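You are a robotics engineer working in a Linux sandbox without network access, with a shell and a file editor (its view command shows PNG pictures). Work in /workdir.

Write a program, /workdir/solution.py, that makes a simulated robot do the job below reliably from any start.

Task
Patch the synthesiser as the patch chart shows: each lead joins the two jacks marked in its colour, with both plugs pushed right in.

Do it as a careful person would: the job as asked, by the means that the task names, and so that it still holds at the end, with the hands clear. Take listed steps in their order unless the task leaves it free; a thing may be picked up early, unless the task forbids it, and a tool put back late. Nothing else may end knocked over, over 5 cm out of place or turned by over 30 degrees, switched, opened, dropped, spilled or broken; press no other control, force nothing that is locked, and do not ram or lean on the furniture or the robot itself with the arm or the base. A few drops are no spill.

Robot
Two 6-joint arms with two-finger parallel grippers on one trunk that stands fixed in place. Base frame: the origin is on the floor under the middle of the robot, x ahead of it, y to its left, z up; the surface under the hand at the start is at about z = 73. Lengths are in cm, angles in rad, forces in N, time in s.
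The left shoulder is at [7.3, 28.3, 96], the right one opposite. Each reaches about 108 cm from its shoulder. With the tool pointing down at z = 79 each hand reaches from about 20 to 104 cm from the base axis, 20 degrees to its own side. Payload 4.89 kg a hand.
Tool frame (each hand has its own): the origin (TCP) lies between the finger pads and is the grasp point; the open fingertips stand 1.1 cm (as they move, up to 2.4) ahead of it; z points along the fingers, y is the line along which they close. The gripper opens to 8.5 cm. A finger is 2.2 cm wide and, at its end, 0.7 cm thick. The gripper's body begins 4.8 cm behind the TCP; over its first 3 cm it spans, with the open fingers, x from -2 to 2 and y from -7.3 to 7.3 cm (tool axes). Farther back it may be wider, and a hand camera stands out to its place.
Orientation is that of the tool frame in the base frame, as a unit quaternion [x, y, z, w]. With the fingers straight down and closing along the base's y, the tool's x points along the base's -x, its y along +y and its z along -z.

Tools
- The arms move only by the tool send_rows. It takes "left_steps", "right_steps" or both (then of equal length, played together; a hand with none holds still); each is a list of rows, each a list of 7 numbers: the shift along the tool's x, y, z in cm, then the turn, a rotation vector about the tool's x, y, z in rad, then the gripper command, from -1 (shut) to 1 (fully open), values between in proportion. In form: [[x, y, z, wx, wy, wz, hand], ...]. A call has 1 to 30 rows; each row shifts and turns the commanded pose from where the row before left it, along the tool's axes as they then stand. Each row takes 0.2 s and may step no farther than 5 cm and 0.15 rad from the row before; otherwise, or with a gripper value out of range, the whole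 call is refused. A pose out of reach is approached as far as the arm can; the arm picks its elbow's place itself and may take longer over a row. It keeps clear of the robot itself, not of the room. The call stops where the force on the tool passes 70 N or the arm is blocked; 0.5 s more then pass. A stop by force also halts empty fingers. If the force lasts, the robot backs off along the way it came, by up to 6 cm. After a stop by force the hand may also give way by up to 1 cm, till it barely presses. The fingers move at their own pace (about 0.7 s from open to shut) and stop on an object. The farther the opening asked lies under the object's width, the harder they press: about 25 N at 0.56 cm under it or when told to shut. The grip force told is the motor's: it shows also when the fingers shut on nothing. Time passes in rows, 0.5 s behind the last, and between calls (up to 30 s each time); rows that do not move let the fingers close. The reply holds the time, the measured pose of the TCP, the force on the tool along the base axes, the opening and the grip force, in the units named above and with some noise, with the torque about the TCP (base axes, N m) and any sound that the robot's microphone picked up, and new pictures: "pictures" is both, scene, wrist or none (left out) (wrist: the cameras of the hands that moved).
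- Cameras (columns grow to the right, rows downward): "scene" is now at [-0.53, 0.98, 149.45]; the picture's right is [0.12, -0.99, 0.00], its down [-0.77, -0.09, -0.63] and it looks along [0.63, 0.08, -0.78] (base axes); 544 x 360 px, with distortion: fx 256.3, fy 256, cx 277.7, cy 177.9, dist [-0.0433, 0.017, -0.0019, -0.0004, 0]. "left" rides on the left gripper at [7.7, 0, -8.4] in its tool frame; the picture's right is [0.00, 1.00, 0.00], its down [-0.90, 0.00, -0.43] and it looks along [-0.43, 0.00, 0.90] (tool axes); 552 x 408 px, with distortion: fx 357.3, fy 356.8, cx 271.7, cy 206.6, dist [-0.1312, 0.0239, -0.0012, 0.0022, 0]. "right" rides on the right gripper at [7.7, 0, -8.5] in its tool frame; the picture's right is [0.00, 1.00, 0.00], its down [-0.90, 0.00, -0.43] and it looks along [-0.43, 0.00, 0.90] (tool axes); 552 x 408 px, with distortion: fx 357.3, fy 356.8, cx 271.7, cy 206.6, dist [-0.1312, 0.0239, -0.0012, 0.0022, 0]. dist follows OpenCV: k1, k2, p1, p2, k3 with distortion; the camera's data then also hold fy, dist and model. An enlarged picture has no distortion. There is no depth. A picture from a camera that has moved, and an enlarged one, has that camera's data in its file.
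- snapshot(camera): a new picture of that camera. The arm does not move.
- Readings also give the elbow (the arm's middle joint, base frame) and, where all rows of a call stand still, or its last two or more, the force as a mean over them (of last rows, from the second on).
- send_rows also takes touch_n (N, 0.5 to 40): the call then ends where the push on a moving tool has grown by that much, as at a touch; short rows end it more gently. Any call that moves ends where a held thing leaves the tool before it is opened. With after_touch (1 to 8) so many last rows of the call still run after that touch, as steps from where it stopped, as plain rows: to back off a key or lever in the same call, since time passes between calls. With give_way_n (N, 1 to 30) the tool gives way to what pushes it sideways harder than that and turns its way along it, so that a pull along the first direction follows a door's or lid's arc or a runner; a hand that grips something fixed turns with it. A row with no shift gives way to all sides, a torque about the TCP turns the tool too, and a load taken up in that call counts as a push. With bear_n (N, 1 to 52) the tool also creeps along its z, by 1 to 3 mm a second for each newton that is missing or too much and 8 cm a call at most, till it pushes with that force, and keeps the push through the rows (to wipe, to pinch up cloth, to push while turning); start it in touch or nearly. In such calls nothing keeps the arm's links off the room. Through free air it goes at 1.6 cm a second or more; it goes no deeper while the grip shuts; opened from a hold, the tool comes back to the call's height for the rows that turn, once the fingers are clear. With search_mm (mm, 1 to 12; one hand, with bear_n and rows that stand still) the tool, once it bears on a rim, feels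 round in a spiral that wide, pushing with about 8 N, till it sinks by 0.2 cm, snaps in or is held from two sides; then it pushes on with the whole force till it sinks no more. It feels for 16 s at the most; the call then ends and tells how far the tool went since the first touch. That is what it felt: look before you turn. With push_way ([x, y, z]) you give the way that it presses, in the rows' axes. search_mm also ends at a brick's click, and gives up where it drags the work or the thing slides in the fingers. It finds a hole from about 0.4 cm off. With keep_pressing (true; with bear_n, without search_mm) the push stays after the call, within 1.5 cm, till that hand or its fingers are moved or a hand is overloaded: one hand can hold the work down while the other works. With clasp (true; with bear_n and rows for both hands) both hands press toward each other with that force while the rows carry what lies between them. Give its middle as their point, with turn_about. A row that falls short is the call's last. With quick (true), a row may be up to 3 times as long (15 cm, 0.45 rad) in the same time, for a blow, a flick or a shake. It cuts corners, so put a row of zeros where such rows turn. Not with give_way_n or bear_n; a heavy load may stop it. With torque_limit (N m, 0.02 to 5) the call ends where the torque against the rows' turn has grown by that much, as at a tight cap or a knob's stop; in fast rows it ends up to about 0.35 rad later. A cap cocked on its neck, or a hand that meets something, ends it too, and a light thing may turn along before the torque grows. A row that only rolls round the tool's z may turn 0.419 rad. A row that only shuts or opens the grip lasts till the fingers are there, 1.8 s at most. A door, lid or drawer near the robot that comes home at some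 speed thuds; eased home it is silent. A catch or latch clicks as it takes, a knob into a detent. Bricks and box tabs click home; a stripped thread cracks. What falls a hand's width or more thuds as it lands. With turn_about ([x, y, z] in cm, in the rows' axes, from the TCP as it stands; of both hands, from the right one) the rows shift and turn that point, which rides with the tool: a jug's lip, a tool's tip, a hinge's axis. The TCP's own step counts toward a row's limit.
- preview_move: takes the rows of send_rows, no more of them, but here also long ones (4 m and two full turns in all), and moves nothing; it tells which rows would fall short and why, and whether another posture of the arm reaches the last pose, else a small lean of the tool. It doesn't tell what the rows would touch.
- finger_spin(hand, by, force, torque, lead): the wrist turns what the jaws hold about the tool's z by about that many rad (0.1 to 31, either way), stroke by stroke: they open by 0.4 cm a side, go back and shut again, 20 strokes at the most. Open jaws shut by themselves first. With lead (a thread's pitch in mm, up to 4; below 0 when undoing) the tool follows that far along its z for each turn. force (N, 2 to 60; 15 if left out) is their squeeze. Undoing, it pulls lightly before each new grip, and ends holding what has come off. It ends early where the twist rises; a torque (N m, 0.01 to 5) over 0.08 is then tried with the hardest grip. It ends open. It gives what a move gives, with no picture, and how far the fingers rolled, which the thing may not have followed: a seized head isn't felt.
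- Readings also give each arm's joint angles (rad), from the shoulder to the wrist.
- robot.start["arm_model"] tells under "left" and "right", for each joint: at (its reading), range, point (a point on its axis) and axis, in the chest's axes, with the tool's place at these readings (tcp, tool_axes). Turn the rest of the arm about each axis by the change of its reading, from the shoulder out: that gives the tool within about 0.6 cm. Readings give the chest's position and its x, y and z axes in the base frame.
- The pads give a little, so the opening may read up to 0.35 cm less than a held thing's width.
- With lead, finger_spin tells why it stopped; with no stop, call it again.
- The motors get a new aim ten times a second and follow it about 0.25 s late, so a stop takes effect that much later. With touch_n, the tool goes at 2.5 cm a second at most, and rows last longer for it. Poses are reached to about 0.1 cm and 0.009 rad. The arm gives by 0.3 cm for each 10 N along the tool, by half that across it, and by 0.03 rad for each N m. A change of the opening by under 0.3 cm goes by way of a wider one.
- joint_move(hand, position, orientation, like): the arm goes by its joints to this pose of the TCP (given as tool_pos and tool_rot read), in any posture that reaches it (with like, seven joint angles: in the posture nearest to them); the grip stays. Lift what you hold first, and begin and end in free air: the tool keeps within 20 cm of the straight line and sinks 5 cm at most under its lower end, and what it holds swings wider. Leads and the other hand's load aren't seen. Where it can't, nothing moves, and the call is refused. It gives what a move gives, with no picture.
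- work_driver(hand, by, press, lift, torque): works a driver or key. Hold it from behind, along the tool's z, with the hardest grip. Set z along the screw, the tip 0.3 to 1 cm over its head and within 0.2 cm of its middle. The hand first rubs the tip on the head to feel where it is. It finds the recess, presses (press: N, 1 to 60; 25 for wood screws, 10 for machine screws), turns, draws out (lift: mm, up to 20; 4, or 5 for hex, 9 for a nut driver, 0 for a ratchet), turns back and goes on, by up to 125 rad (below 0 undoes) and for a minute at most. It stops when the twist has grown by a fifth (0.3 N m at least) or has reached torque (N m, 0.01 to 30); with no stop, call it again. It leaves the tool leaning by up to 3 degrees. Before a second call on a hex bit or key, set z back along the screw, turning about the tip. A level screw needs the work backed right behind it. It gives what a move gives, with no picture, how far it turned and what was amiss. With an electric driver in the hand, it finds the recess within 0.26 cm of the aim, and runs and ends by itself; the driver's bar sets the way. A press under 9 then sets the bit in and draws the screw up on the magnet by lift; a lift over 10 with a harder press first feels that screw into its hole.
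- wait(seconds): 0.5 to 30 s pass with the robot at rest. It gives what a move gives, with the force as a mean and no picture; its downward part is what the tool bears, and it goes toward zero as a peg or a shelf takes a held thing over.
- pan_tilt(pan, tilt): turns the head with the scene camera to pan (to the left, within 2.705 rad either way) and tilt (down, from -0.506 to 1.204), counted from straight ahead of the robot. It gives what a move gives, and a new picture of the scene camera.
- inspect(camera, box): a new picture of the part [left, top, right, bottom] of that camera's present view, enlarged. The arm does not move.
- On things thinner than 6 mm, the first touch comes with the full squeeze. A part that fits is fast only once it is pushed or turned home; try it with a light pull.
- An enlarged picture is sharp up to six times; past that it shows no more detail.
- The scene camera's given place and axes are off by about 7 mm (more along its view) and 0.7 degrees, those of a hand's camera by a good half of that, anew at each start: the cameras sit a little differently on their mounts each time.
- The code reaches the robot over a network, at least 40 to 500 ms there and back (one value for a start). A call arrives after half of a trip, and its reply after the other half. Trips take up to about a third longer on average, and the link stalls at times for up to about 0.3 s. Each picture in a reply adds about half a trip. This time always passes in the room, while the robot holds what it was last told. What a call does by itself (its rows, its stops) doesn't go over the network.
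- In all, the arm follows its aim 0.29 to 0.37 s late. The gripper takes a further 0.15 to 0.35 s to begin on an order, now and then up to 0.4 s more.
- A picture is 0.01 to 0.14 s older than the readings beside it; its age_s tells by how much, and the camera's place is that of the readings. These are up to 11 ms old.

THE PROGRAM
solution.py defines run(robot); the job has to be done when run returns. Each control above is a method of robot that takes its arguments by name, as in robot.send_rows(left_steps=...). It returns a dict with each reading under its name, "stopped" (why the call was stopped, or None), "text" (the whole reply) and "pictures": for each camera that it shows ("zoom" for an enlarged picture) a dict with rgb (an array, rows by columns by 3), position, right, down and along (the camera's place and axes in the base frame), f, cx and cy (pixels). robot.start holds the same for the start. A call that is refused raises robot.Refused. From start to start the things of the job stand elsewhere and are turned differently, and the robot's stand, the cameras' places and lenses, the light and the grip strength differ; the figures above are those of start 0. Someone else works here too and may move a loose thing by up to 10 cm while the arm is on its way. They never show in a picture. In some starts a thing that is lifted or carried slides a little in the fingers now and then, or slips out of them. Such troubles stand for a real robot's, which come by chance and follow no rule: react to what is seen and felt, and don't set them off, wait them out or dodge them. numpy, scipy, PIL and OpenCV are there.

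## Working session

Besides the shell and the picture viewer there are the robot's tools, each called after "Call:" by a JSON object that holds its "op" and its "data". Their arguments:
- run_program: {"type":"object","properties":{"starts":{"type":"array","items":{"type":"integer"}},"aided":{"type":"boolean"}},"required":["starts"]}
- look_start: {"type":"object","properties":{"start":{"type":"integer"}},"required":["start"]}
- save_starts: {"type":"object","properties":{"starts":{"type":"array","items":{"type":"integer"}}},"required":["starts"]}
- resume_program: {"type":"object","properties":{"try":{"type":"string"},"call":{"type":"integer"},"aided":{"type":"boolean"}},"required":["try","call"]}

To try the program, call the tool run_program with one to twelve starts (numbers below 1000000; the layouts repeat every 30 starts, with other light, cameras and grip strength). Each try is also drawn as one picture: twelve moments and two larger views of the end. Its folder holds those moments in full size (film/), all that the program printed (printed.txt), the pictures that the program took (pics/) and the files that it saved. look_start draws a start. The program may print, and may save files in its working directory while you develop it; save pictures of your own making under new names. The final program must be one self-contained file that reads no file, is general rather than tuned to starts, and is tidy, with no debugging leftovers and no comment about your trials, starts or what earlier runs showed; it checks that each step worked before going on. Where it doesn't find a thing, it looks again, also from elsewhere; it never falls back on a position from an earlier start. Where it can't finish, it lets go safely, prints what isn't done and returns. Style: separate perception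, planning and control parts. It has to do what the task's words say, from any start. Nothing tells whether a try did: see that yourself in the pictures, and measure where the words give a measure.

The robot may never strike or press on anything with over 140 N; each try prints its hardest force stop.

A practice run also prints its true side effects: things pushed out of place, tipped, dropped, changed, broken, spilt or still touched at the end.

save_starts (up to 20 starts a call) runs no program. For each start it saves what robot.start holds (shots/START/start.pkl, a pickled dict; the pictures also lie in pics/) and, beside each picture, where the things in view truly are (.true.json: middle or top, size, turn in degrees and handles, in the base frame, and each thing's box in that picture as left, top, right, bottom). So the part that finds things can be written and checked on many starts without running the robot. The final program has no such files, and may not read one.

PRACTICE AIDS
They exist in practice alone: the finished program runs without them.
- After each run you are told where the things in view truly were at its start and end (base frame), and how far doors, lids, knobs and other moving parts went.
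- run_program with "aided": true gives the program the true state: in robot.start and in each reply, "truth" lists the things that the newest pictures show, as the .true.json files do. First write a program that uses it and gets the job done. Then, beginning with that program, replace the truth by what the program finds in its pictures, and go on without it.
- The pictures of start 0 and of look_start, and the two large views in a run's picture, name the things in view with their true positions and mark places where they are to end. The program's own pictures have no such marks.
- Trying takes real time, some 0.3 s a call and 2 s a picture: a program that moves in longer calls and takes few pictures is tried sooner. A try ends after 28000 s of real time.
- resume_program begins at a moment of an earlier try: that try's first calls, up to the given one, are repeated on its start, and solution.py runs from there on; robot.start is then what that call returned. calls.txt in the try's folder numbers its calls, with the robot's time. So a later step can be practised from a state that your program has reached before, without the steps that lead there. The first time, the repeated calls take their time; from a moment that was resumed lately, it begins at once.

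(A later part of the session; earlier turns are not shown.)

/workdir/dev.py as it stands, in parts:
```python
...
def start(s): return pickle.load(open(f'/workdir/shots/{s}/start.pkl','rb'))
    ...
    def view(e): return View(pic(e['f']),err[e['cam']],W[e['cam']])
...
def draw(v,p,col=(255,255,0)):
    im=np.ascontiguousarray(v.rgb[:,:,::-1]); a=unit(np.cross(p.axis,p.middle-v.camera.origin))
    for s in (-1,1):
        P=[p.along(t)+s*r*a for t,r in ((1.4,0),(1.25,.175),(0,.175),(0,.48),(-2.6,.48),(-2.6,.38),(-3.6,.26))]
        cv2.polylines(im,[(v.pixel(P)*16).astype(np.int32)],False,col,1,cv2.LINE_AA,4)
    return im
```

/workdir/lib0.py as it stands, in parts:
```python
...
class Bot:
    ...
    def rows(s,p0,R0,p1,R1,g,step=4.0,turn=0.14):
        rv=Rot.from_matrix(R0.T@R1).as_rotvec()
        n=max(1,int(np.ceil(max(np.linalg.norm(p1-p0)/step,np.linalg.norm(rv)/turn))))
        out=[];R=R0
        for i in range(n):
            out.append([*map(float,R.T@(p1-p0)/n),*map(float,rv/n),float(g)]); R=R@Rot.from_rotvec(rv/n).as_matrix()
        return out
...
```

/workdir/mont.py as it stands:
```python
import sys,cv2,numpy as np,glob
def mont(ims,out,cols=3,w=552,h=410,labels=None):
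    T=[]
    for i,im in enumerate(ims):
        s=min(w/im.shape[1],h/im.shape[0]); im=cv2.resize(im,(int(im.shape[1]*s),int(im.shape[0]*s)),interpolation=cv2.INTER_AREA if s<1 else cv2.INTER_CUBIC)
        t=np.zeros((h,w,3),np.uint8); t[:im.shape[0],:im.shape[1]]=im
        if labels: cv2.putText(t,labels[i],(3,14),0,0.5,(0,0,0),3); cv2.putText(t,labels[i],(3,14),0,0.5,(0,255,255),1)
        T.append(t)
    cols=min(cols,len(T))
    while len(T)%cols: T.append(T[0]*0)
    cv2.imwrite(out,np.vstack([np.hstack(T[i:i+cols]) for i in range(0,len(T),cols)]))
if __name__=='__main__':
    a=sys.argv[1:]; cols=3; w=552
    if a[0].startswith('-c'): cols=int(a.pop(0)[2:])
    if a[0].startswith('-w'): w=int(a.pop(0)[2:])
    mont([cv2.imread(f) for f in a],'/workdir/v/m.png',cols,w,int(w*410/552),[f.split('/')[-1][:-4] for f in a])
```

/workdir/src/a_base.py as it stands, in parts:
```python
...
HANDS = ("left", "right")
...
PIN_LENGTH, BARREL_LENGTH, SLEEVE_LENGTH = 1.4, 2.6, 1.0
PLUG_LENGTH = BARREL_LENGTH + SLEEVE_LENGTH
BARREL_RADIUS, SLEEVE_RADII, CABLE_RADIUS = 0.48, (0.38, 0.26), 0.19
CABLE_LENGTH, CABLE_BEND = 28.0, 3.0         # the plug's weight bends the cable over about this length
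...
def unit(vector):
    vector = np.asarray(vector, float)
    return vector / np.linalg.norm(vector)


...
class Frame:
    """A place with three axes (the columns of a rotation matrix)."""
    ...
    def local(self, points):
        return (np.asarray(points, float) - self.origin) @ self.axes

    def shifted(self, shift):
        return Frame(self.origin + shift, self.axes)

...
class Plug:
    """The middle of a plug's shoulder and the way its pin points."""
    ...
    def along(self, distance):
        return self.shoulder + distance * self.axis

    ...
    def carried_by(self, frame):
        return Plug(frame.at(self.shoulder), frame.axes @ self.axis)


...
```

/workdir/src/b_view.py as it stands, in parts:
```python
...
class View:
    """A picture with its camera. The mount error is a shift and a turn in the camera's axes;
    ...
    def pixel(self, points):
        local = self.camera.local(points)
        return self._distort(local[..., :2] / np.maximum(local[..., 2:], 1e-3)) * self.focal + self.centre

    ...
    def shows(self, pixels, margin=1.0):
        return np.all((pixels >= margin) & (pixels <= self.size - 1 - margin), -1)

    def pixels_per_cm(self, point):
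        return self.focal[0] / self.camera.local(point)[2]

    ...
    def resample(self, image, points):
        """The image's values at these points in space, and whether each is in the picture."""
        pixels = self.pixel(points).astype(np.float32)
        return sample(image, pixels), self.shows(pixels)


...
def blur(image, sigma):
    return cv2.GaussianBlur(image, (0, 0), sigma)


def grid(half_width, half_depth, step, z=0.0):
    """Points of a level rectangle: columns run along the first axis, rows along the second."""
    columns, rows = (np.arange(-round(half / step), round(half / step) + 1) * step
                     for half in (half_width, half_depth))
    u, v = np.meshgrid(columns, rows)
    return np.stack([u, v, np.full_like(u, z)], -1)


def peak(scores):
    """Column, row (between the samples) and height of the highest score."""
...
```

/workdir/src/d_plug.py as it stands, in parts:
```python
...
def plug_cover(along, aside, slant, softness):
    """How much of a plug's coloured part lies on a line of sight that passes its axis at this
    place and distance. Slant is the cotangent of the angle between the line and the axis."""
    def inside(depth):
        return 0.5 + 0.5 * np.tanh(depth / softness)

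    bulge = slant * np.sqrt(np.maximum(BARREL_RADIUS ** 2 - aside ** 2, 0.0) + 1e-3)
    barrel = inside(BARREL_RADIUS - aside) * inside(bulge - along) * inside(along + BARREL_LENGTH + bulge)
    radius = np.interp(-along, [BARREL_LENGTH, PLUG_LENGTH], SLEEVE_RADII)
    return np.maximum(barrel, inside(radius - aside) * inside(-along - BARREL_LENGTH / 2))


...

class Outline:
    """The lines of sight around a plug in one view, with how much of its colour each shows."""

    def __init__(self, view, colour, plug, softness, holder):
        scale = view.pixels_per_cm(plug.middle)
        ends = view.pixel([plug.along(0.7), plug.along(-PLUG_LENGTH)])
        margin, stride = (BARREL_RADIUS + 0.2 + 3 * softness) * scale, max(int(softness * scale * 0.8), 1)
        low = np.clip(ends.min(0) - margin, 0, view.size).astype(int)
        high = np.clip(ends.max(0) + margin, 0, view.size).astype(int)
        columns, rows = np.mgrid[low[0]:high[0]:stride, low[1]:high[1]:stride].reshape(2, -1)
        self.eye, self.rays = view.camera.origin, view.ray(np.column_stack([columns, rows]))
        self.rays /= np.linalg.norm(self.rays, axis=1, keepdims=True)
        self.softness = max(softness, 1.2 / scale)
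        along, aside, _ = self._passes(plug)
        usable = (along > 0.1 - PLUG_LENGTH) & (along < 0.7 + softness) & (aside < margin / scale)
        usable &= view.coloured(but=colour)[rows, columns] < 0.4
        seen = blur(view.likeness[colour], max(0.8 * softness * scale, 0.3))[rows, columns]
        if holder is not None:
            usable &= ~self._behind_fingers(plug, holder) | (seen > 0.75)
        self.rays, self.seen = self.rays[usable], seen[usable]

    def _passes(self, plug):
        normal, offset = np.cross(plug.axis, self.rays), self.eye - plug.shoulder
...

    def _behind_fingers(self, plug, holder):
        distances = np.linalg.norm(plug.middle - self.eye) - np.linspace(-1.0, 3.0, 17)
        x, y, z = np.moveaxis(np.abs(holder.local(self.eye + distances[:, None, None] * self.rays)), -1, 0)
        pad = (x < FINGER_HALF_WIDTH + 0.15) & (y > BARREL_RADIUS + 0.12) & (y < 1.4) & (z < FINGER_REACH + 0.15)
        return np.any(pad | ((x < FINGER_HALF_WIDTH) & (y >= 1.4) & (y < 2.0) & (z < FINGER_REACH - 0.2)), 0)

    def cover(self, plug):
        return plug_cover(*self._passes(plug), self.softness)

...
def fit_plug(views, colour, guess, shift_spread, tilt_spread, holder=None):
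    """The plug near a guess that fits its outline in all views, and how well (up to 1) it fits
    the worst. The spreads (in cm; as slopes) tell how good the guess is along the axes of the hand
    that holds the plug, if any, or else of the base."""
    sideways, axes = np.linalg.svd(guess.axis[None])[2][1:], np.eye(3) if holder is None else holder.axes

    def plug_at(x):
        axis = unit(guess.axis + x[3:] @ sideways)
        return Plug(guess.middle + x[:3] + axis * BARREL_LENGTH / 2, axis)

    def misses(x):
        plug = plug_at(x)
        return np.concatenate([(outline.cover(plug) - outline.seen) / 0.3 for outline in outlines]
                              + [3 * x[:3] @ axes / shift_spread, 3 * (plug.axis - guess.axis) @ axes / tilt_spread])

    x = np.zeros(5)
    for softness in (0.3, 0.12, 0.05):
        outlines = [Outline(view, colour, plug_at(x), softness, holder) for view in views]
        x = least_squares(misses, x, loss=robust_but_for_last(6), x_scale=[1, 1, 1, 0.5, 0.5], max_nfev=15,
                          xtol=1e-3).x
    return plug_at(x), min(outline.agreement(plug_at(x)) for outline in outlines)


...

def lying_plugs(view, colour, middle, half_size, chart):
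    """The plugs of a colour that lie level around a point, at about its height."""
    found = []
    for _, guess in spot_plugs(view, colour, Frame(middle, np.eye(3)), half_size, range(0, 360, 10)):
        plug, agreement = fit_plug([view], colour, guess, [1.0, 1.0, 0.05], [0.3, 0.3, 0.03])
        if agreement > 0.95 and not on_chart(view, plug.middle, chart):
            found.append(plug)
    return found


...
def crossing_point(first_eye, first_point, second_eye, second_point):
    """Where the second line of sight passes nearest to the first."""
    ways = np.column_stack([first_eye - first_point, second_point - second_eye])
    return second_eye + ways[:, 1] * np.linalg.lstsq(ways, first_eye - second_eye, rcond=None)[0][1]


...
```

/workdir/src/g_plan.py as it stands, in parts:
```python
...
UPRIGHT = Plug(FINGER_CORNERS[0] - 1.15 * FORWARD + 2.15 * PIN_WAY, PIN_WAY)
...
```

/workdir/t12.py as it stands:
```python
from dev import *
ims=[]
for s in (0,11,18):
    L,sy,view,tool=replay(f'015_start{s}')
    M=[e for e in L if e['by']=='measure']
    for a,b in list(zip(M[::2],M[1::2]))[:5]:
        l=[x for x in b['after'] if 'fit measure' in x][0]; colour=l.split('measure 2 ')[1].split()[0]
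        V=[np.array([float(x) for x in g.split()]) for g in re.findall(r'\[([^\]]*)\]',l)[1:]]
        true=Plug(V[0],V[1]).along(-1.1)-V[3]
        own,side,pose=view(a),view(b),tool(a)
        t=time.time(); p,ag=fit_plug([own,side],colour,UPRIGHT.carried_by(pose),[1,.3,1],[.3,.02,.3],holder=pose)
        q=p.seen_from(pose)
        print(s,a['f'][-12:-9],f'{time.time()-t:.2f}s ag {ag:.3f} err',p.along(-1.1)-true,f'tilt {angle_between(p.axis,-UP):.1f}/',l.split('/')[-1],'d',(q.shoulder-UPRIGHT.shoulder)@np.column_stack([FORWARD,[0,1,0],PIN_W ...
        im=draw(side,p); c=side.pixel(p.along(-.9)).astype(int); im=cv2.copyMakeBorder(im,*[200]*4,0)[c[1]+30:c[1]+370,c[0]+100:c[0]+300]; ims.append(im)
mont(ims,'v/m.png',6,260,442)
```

View /workdir/v/m.png

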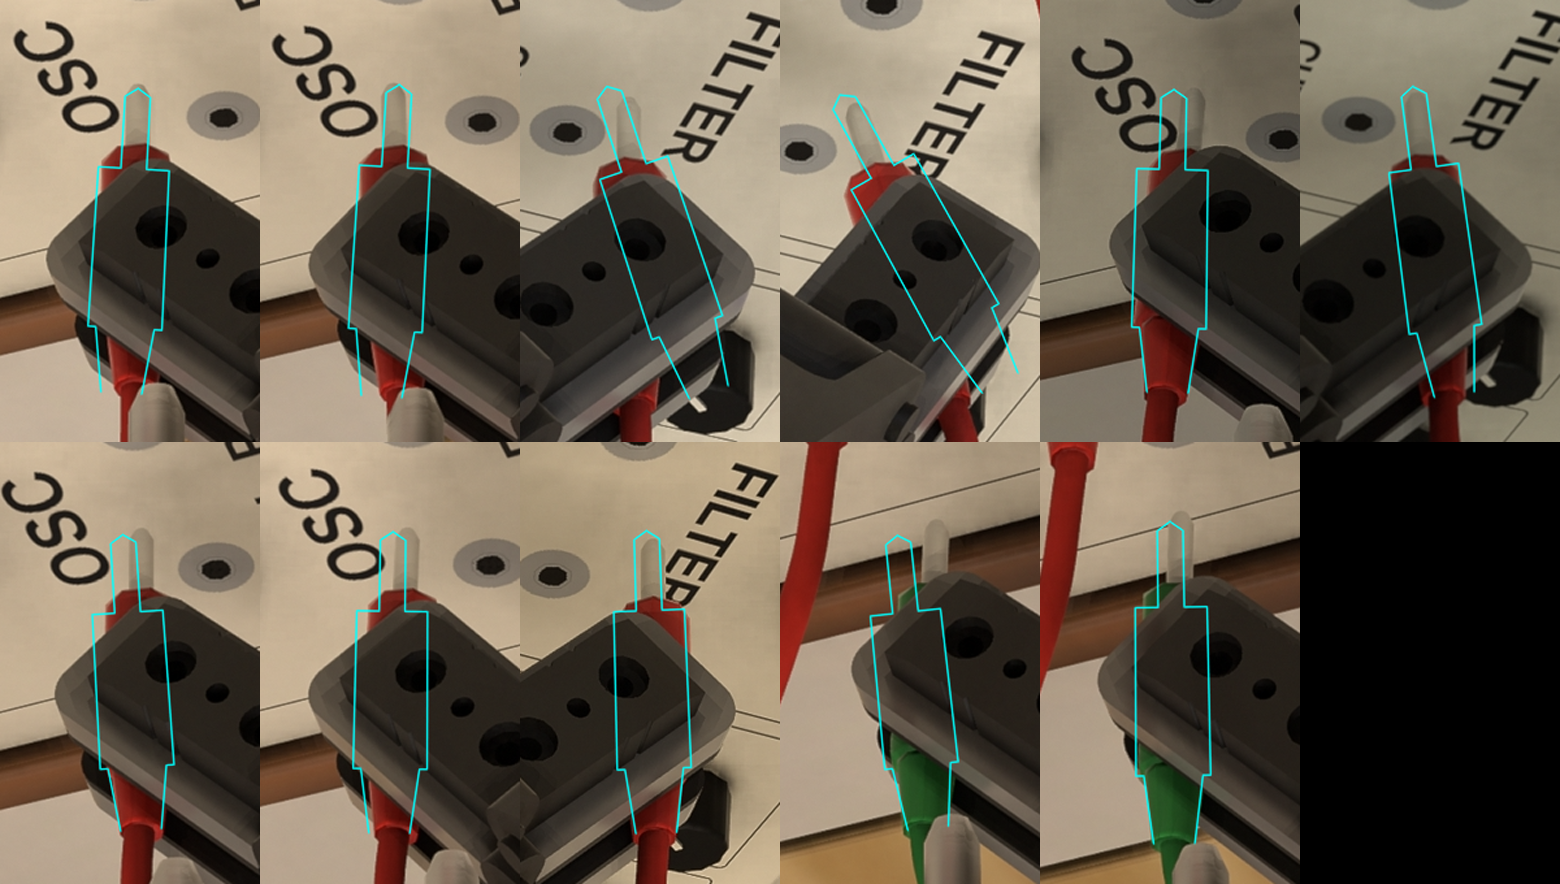

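```bash
cd /workdir && python3 - <<'E'
import re
p='src/d_plug.py'; s=open(p).read()
a=s.index('        if holder is not None:\n            usable &= ~self._behind'); b=s.index('        self.rays, self.seen =')
s=s[:a]+'''        if held and usable.any():
            shade = view.rgb[rows, columns].mean(1)
            usable &= (shade > 0.62 * np.percentile(shade[usable], 97)) | (seen > 0.6)
'''+s[b:]
a=s.index('    def _behind_fingers'); b=s.index('    def cover(self')
s=s[:a]+s[b:]
s=s.replace("def __init__(self, view, colour, plug, softness, holder):","def __init__(self, view, colour, plug, softness, held):")
s=s.replace("softness, holder) for view","softness, holder is not None) for view")
s=s.replace('''with how much of its colour each shows."""''','''with how much of its colour each shows.
    Where it is held, dark parts of the picture may be fingers in front of it and tell nothing."""''')
s=s.replace('''def lying_plugs(''','''def pin_shift(view, plug, across):
    """How far across from its expected place a view shows the pin: a smooth strip between two
    edges. None if there is no such strip."""
    step = 0.02
    strip = grid(1.0, 0.36, step)
    points = plug.along(0.85 + strip[..., 1:2]) + strip[..., :1] * across
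    plan, _ = view.resample(np.log(view.rgb.astype(np.float32) + 12.0), points)
    slopes = np.linalg.norm(np.gradient(cv2.GaussianBlur(plan, (0, 0), 1.0, sigmaY=4.0), axis=1), axis=-1)
    edges = np.mean(slopes / (slopes + 0.02), 0, keepdims=True)
    radius = PIN_RADIUS / step
    scores = (np.minimum(shifted(edges, (-radius, 0)), shifted(edges, (radius, 0)))
              - 0.7 * cv2.blur(edges, (int(radius), 1)))
    (column, _), score = peak(scores)
    return (strip[0, 0, 0] + column * step if score > 0.1 else None), scores[0]


def held_plug(own, side, colour, holder, guess):
    """A plug between the pads, from the hand's own view and one from the side; None if the views
    do not show one. The hand looks along its forward way, so that distance comes from the side."""
    plug, agreement = fit_plug([own, side], colour, guess, [1.0, 0.3, 1.0], [0.3, 0.02, 0.3], holder)
    across = unit(np.cross(plug.axis, holder.axes[:, 1]))
    shift, scores = pin_shift(side, plug, across)
    if agreement < 0.8 or shift is None:
        return None
    sleeve, pin = plug.along(-3.1), plug.along(0.85) + shift * across
    pin = crossing_point(own.camera.origin, plug.along(0.85), side.camera.origin, pin)
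    axis = unit(pin - sleeve)
    return Plug(pin - 0.85 * axis, axis), plug, agreement, scores


def lying_plugs(''')
open(p,'w').write(s)
p='src/a_base.py'; s=open(p).read()
s=s.replace("BARREL_RADIUS, SLEEVE_RADII, CABLE_RADIUS = 0.48, (0.38, 0.26), 0.19","PIN_RADIUS, BARREL_RADIUS, SLEEVE_RADII, CABLE_RADIUS = 0.175, 0.48, (0.38, 0.26), 0.19")
open(p,'w').write(s)
s=open('t12.py').read()
s=s.replace("p,ag=fit_plug([own,side],colour,UPRIGHT.carried_by(pose),[1,.3,1],[.3,.02,.3],holder=pose)","p,p0,ag,sc=held_plug(own,side,colour,pose,UPRIGHT.carried_by(pose)); k=np.argmax(sc); sc2=sc.copy(); sc2[max(k-5,0):k+6]=-1; print(f'pin {sc.max():.2f} next {sc2.max():.2f} shift {(k-50)*.02:.2f}',end=' ')")
s=s.replace("im=draw(side,p);","im=draw(side,p0,(255,0,255))//2+draw(side,p)//2;")
open('t12.py','w').write(s)
E
python3 t12.py
```

```text
pin 0.65 next 0.38 shift 0.00 0 063 0.52s ag 0.981 err [ 0.02 -0.02 -0.  ] tilt 0.7/ 0 d [0.07 0.01 0.05] [-0.99  1.09]
pin 0.64 next 0.42 shift 0.00 0 070 0.53s ag 0.983 err [-0.01 -0.01  0.03] tilt 2.0/ 2 d [ 0.07 -0.    0.04] [-0.95  0.62]
pin 0.30 next 0.28 shift 0.38 0 085 0.65s ag 0.838 err [-0.08 -0.08 -0.05] tilt 30.6/ 1 d [ 0.2  -0.08 -0.02] [29.45 -1.07]
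pin 0.35 next 0.32 shift 0.16 0 092 0.48s ag 0.966 err [-0.   -0.07 -0.06] tilt 2.2/ 14 d [-0.07 -0.03  0.04] [12.72  0.03]
pin 0.44 next 0.32 shift 0.04 11 072 0.54s ag 0.988 err [ 0.01  0.12 -0.  ] tilt 3.6/ 4 d [ 0.3   0.12 -0.17] [-3.78  0.14]
pin 0.39 next 0.37 shift -0.02 11 087 0.51s ag 0.846 err [-0.01  0.13 -0.05] tilt 4.3/ 4 d [-0.18  0.15 -0.06] [-4.08 -0.21]
pin 0.67 next 0.60 shift 0.34 18 055 0.40s ag 0.984 err [ 0.18  0.17 -0.1 ] tilt 4.6/ 1 d [0.36 0.2  0.04] [4.48 1.09]
pin 0.64 next 0.43 shift 0.00 18 062 0.34s ag 0.977 err [0.05 0.12 0.01] tilt 2.3/ 2 d [ 0.2   0.16 -0.02] [3.45 0.66]
pin 0.56 next 0.35 shift 0.02 18 077 0.48s ag 0.851 err [-0.03  0.16 -0.07] tilt 0.8/ 1 d [0.24 0.16 0.08] [ 0.19 -0.59]
pin 0.65 next 0.21 shift 0.02 18 143 0.36s ag 0.981 err [-0.02  0.12 -0.05] tilt 2.9/ 3 d [ 0.17  0.13 -0.35] [-2.81 -0.63]
pin 0.51 next 0.16 shift 0.06 18 149 0.54s ag 0.992 err [-0.02  0.19 -0.07] tilt 6.9/ 7 d [ 0.15  0.14 -0.32] [-3.   -0.31]
```

View /workdir/v/m.png

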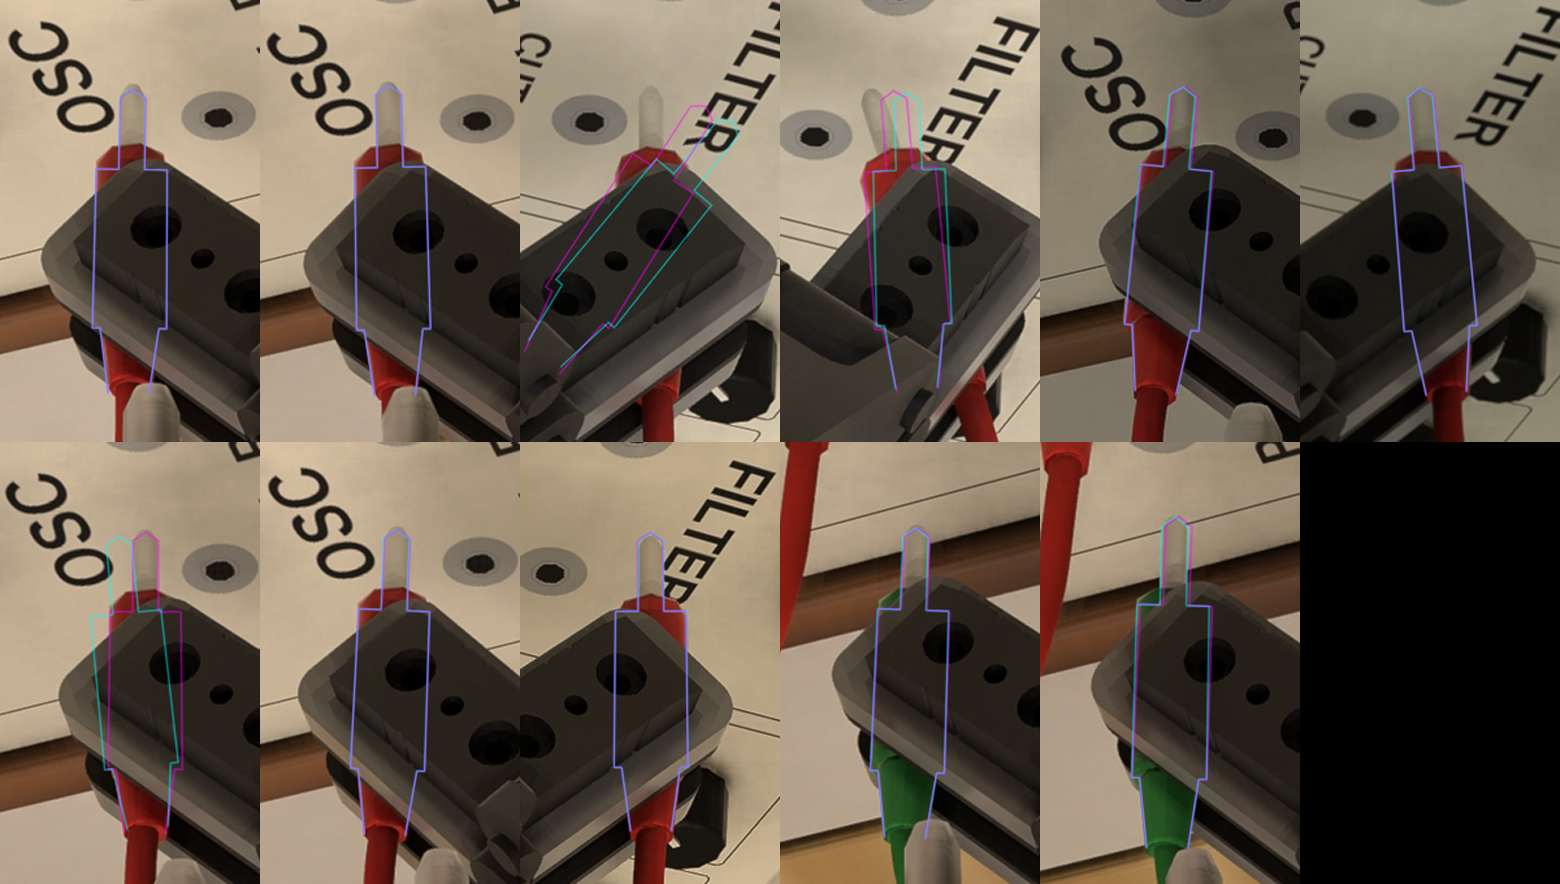

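```bash
cd /workdir && cat > t13.py <<'E'
from dev import *
D=pickle.load(open('runs/017_start18/D.pkl','rb'))
st=start(18)
D=[(r,ra,p) for c,ca,r,ra,p in D]
for r,ra,p in D[::3]+D[-6:]: print(Frame(r,ra).local(p['position']),Rotation.from_matrix(ra.T@View(p).camera.axes).as_euler('xyz',degrees=True))
for s in (0,11,18,3,4,5):
    st=start(s)
    print(s,[Frame(st[h+'_tool_pos'],Rotation.from_quat(st[h+'_tool_rot']).as_matrix()).local(st['pictures'][h]['position']) for h in HANDS],st['chest position'],st['chest axes'])
print(st['pictures']['left'].keys(), st['pictures']['left']['position'], st['left_tool_rot'])
E
python3 t13.py
```

```text
[ 7.72  0.01 -8.42] [-25.42   0.01  90.14]
[ 7.73  0.01 -8.4 ] [-25.44   0.    90.14]
[ 7.73 -0.   -8.43] [-25.44  -0.    90.13]
[ 7.74  0.   -8.4 ] [-25.44  -0.01  90.12]
[ 7.74 -0.01 -8.4 ] [-25.44  -0.    90.16]
[ 7.75  0.01 -8.43] [-25.45  -0.01  90.14]
[ 7.71  0.02 -8.41] [-25.38   0.04  90.04]
[ 7.74  0.01 -8.42] [-25.45   0.02  90.16]
[ 7.71  0.02 -8.41] [-25.38   0.04  90.04]
[ 7.72  0.   -8.41] [-25.41   0.08  90.15]
[ 7.72  0.01 -8.42] [-25.48   0.1   90.13]
[ 7.74  0.01 -8.42] [-25.45   0.02  90.16]
[ 7.72  0.   -8.42] [-25.42   0.09  90.08]
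[ 7.7   0.02 -8.38] [-25.48  -0.03  90.15]
0 [array([ 7.71, -0.05, -8.36]), array([ 7.73,  0.04, -8.38])] [0.01, -0.02, 96.01] [[1.0, 0.0, 0.0], [0.0, 1.0, 0.0], [0.0, 0.0, 1.0]]
11 [array([ 7.7 ,  0.  , -8.41]), array([ 7.66,  0.06, -8.4 ])] [0.0, -0.0, 95.99] [[1.0, 0.0004, 0.0], [-0.0004, 1.0, 0.0], [0.0, 0.0, 1.0]]
18 [array([ 7.69, -0.03, -8.41]), array([ 7.69,  0.07, -8.42])] [0.01, 0.0, 96.01] [[1.0, 0.0, 0.0], [0.0, 1.0, 0.0], [0.0, 0.0, 1.0]]
3 [array([ 7.68,  0.03, -8.39]), array([ 7.64, -0.04, -8.39])] [0.02, -0.0, 96.0] [[1.0, 0.0, 0.0], [0.0, 1.0, 0.0], [0.0, 0.0, 1.0]]
4 [array([ 7.68, -0.01, -8.42]), array([ 7.71,  0.04, -8.41])] [0.01, -0.0, 95.99] [[1.0, 0.0, 0.0], [0.0, 1.0, 0.0], [0.0, 0.0, 1.0]]
5 [array([ 7.69, -0.02, -8.39]), array([ 7.68, -0.05, -8.41])] [0.01, -0.01, 95.99] [[1.0, 0.0, 0.0], [0.0, 1.0, 0.0], [0.0, 0.0, 1.0]]
dict_keys(['position', 'right', 'down', 'along', 'f', 'cx', 'cy', 'fy', 'dist', 'model', 'age_s', 'rgb']) [ 59.42  23.77 109.48] [0.0, 1.0, 0.0, 0.0]
```

```bash
cd /workdir && python3 - <<'E'
p='src/d_plug.py'; s=open(p).read()
a=s.index('def pin_shift('); b=s.index('def lying_plugs(')
s=s[:a]+s[b:]
s=s.replace("radius = np.interp(-along, [BARREL_LENGTH, PLUG_LENGTH], SLEEVE_RADII)","radius = np.interp(-along, [BARREL_LENGTH, PLUG_LENGTH, PLUG_LENGTH + 0.1], [*SLEEVE_RADII, CABLE_RADIUS])")
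s=s.replace('''        scale = view.pixels_per_cm(plug.middle)
        ends = view.pixel([plug.along(0.7), plug.along(-PLUG_LENGTH)])''','''        scale, length = view.pixels_per_cm(plug.middle), PLUG_LENGTH + (0.6 if held else -0.1)
        ends = view.pixel([plug.along(0.7), plug.along(-length)])''')
s=s.replace("usable = (along > 0.1 - PLUG_LENGTH) &","usable = (along > -length) &")
s=s.replace("        self.rays, self.seen = self.rays[usable], seen[usable]\n","        self.rays, self.seen = self.rays[usable], seen[usable]\n        self.px=columns[usable],rows[usable];LAST.append(self)\n")
s=s.replace("class Outline:","LAST=[]\nclass Outline:")
open(p,'w').write(s)
p='src/a_base.py'; s=open(p).read()
s=s.replace("PIN_RADIUS, BARREL_RADIUS, SLEEVE_RADII, CABLE_RADIUS = 0.175, 0.48,","BARREL_RADIUS, SLEEVE_RADII, CABLE_RADIUS = 0.48,")
open(p,'w').write(s)
s=open('t12.py').read()
a=s.index("p,p0,ag,sc=held_plug"); b=s.index("\n",a)
s=s[:a]+"p,ag=fit_plug([own,side],colour,UPRIGHT.carried_by(pose),[1,.3,1],[.3,.02,.3],holder=pose); print([round(o.agreement(p),3) for o in LAST[-2:]],end=' ')"+s[b:]
a=s.index("        im=draw(side,p0"); b=s.index("mont(ims")
s=s[:a]+'''        if a['f'][-12:-9] in ('085','092','087','077','143'):
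          for v,o in zip((own,side),LAST[-2:]):
            im=draw(v,p); 
            for x,y,z in zip(*o.px,o.seen): im[y,x]=(255,255,255) if z>.5 else (255,0,0)
            c=v.pixel(p.along(-1.3)).astype(int); r=int(v.pixels_per_cm(p.middle)*1.5); im=cv2.copyMakeBorder(im,*[300]*4,0)[c[1]+300-2*r:c[1]+300+2*r,c[0]+300-r:c[0]+300+r]; ims.append(im)
mont(ims,'v/m.png',6,240,480)
'''
open('t12.py','w').write(s)
E
python3 t12.py
```

```text
[np.float64(0.992), np.float64(0.877)] 0 063 0.70s ag 0.877 err [ 0.03 -0.02 -0.02] tilt 1.5/ 0 d [0.06 0.   0.06] [-1.73  0.49]
[np.float64(0.991), np.float64(0.717)] 0 070 0.52s ag 0.717 err [-0.08  0.    0.04] tilt 7.0/ 2 d [ 0.11 -0.01  0.02] [ 5.08 -0.01]
[np.float64(0.991), np.float64(0.821)] 0 085 0.41s ag 0.821 err [ 0.06 -0.   -0.05] tilt 0.9/ 1 d [-0.22  0.02  0.14] [-0.2   0.96]
[np.float64(0.989), np.float64(0.942)] 0 092 0.27s ag 0.942 err [ 0.06 -0.05 -0.08] tilt 14.1/ 14 d [-0.26 -0.01  0.08] [-0.69  0.84]
[np.float64(0.994), np.float64(0.986)] 11 072 0.44s ag 0.986 err [-0.01  0.12 -0.01] tilt 4.6/ 4 d [ 0.26  0.12 -0.17] [-4.75  0.29]
[np.float64(0.992), np.float64(0.906)] 11 087 0.50s ag 0.906 err [ 0.    0.13 -0.05] tilt 4.0/ 4 d [-0.16  0.14 -0.06] [-3.59 -0.77]
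[np.float64(0.992), np.float64(0.978)] 18 055 0.42s ag 0.978 err [-0.01  0.18 -0.05] tilt 1.3/ 1 d [ 0.07  0.16 -0.01] [-1.15  0.76]
[np.float64(0.993), np.float64(0.976)] 18 062 0.40s ag 0.976 err [0.05 0.12 0.  ] tilt 2.7/ 2 d [ 0.19  0.16 -0.01] [3.02 1.04]
[np.float64(0.996), np.float64(0.895)] 18 077 0.41s ag 0.895 err [-0.04  0.16 -0.07] tilt 1.2/ 1 d [0.23 0.15 0.08] [ 0.13 -0.97]
[np.float64(0.991), np.float64(0.923)] 18 143 0.66s ag 0.923 err [-0.1   0.14 -0.05] tilt 5.6/ 3 d [ 0.03  0.13 -0.34] [-5.66 -0.48]
[np.float64(0.992), np.float64(0.946)] 18 149 0.46s ag 0.946 err [-0.06  0.2  -0.13] tilt 7.7/ 7 d [ 0.08  0.14 -0.27] [-4.36 -0.4 ]
```

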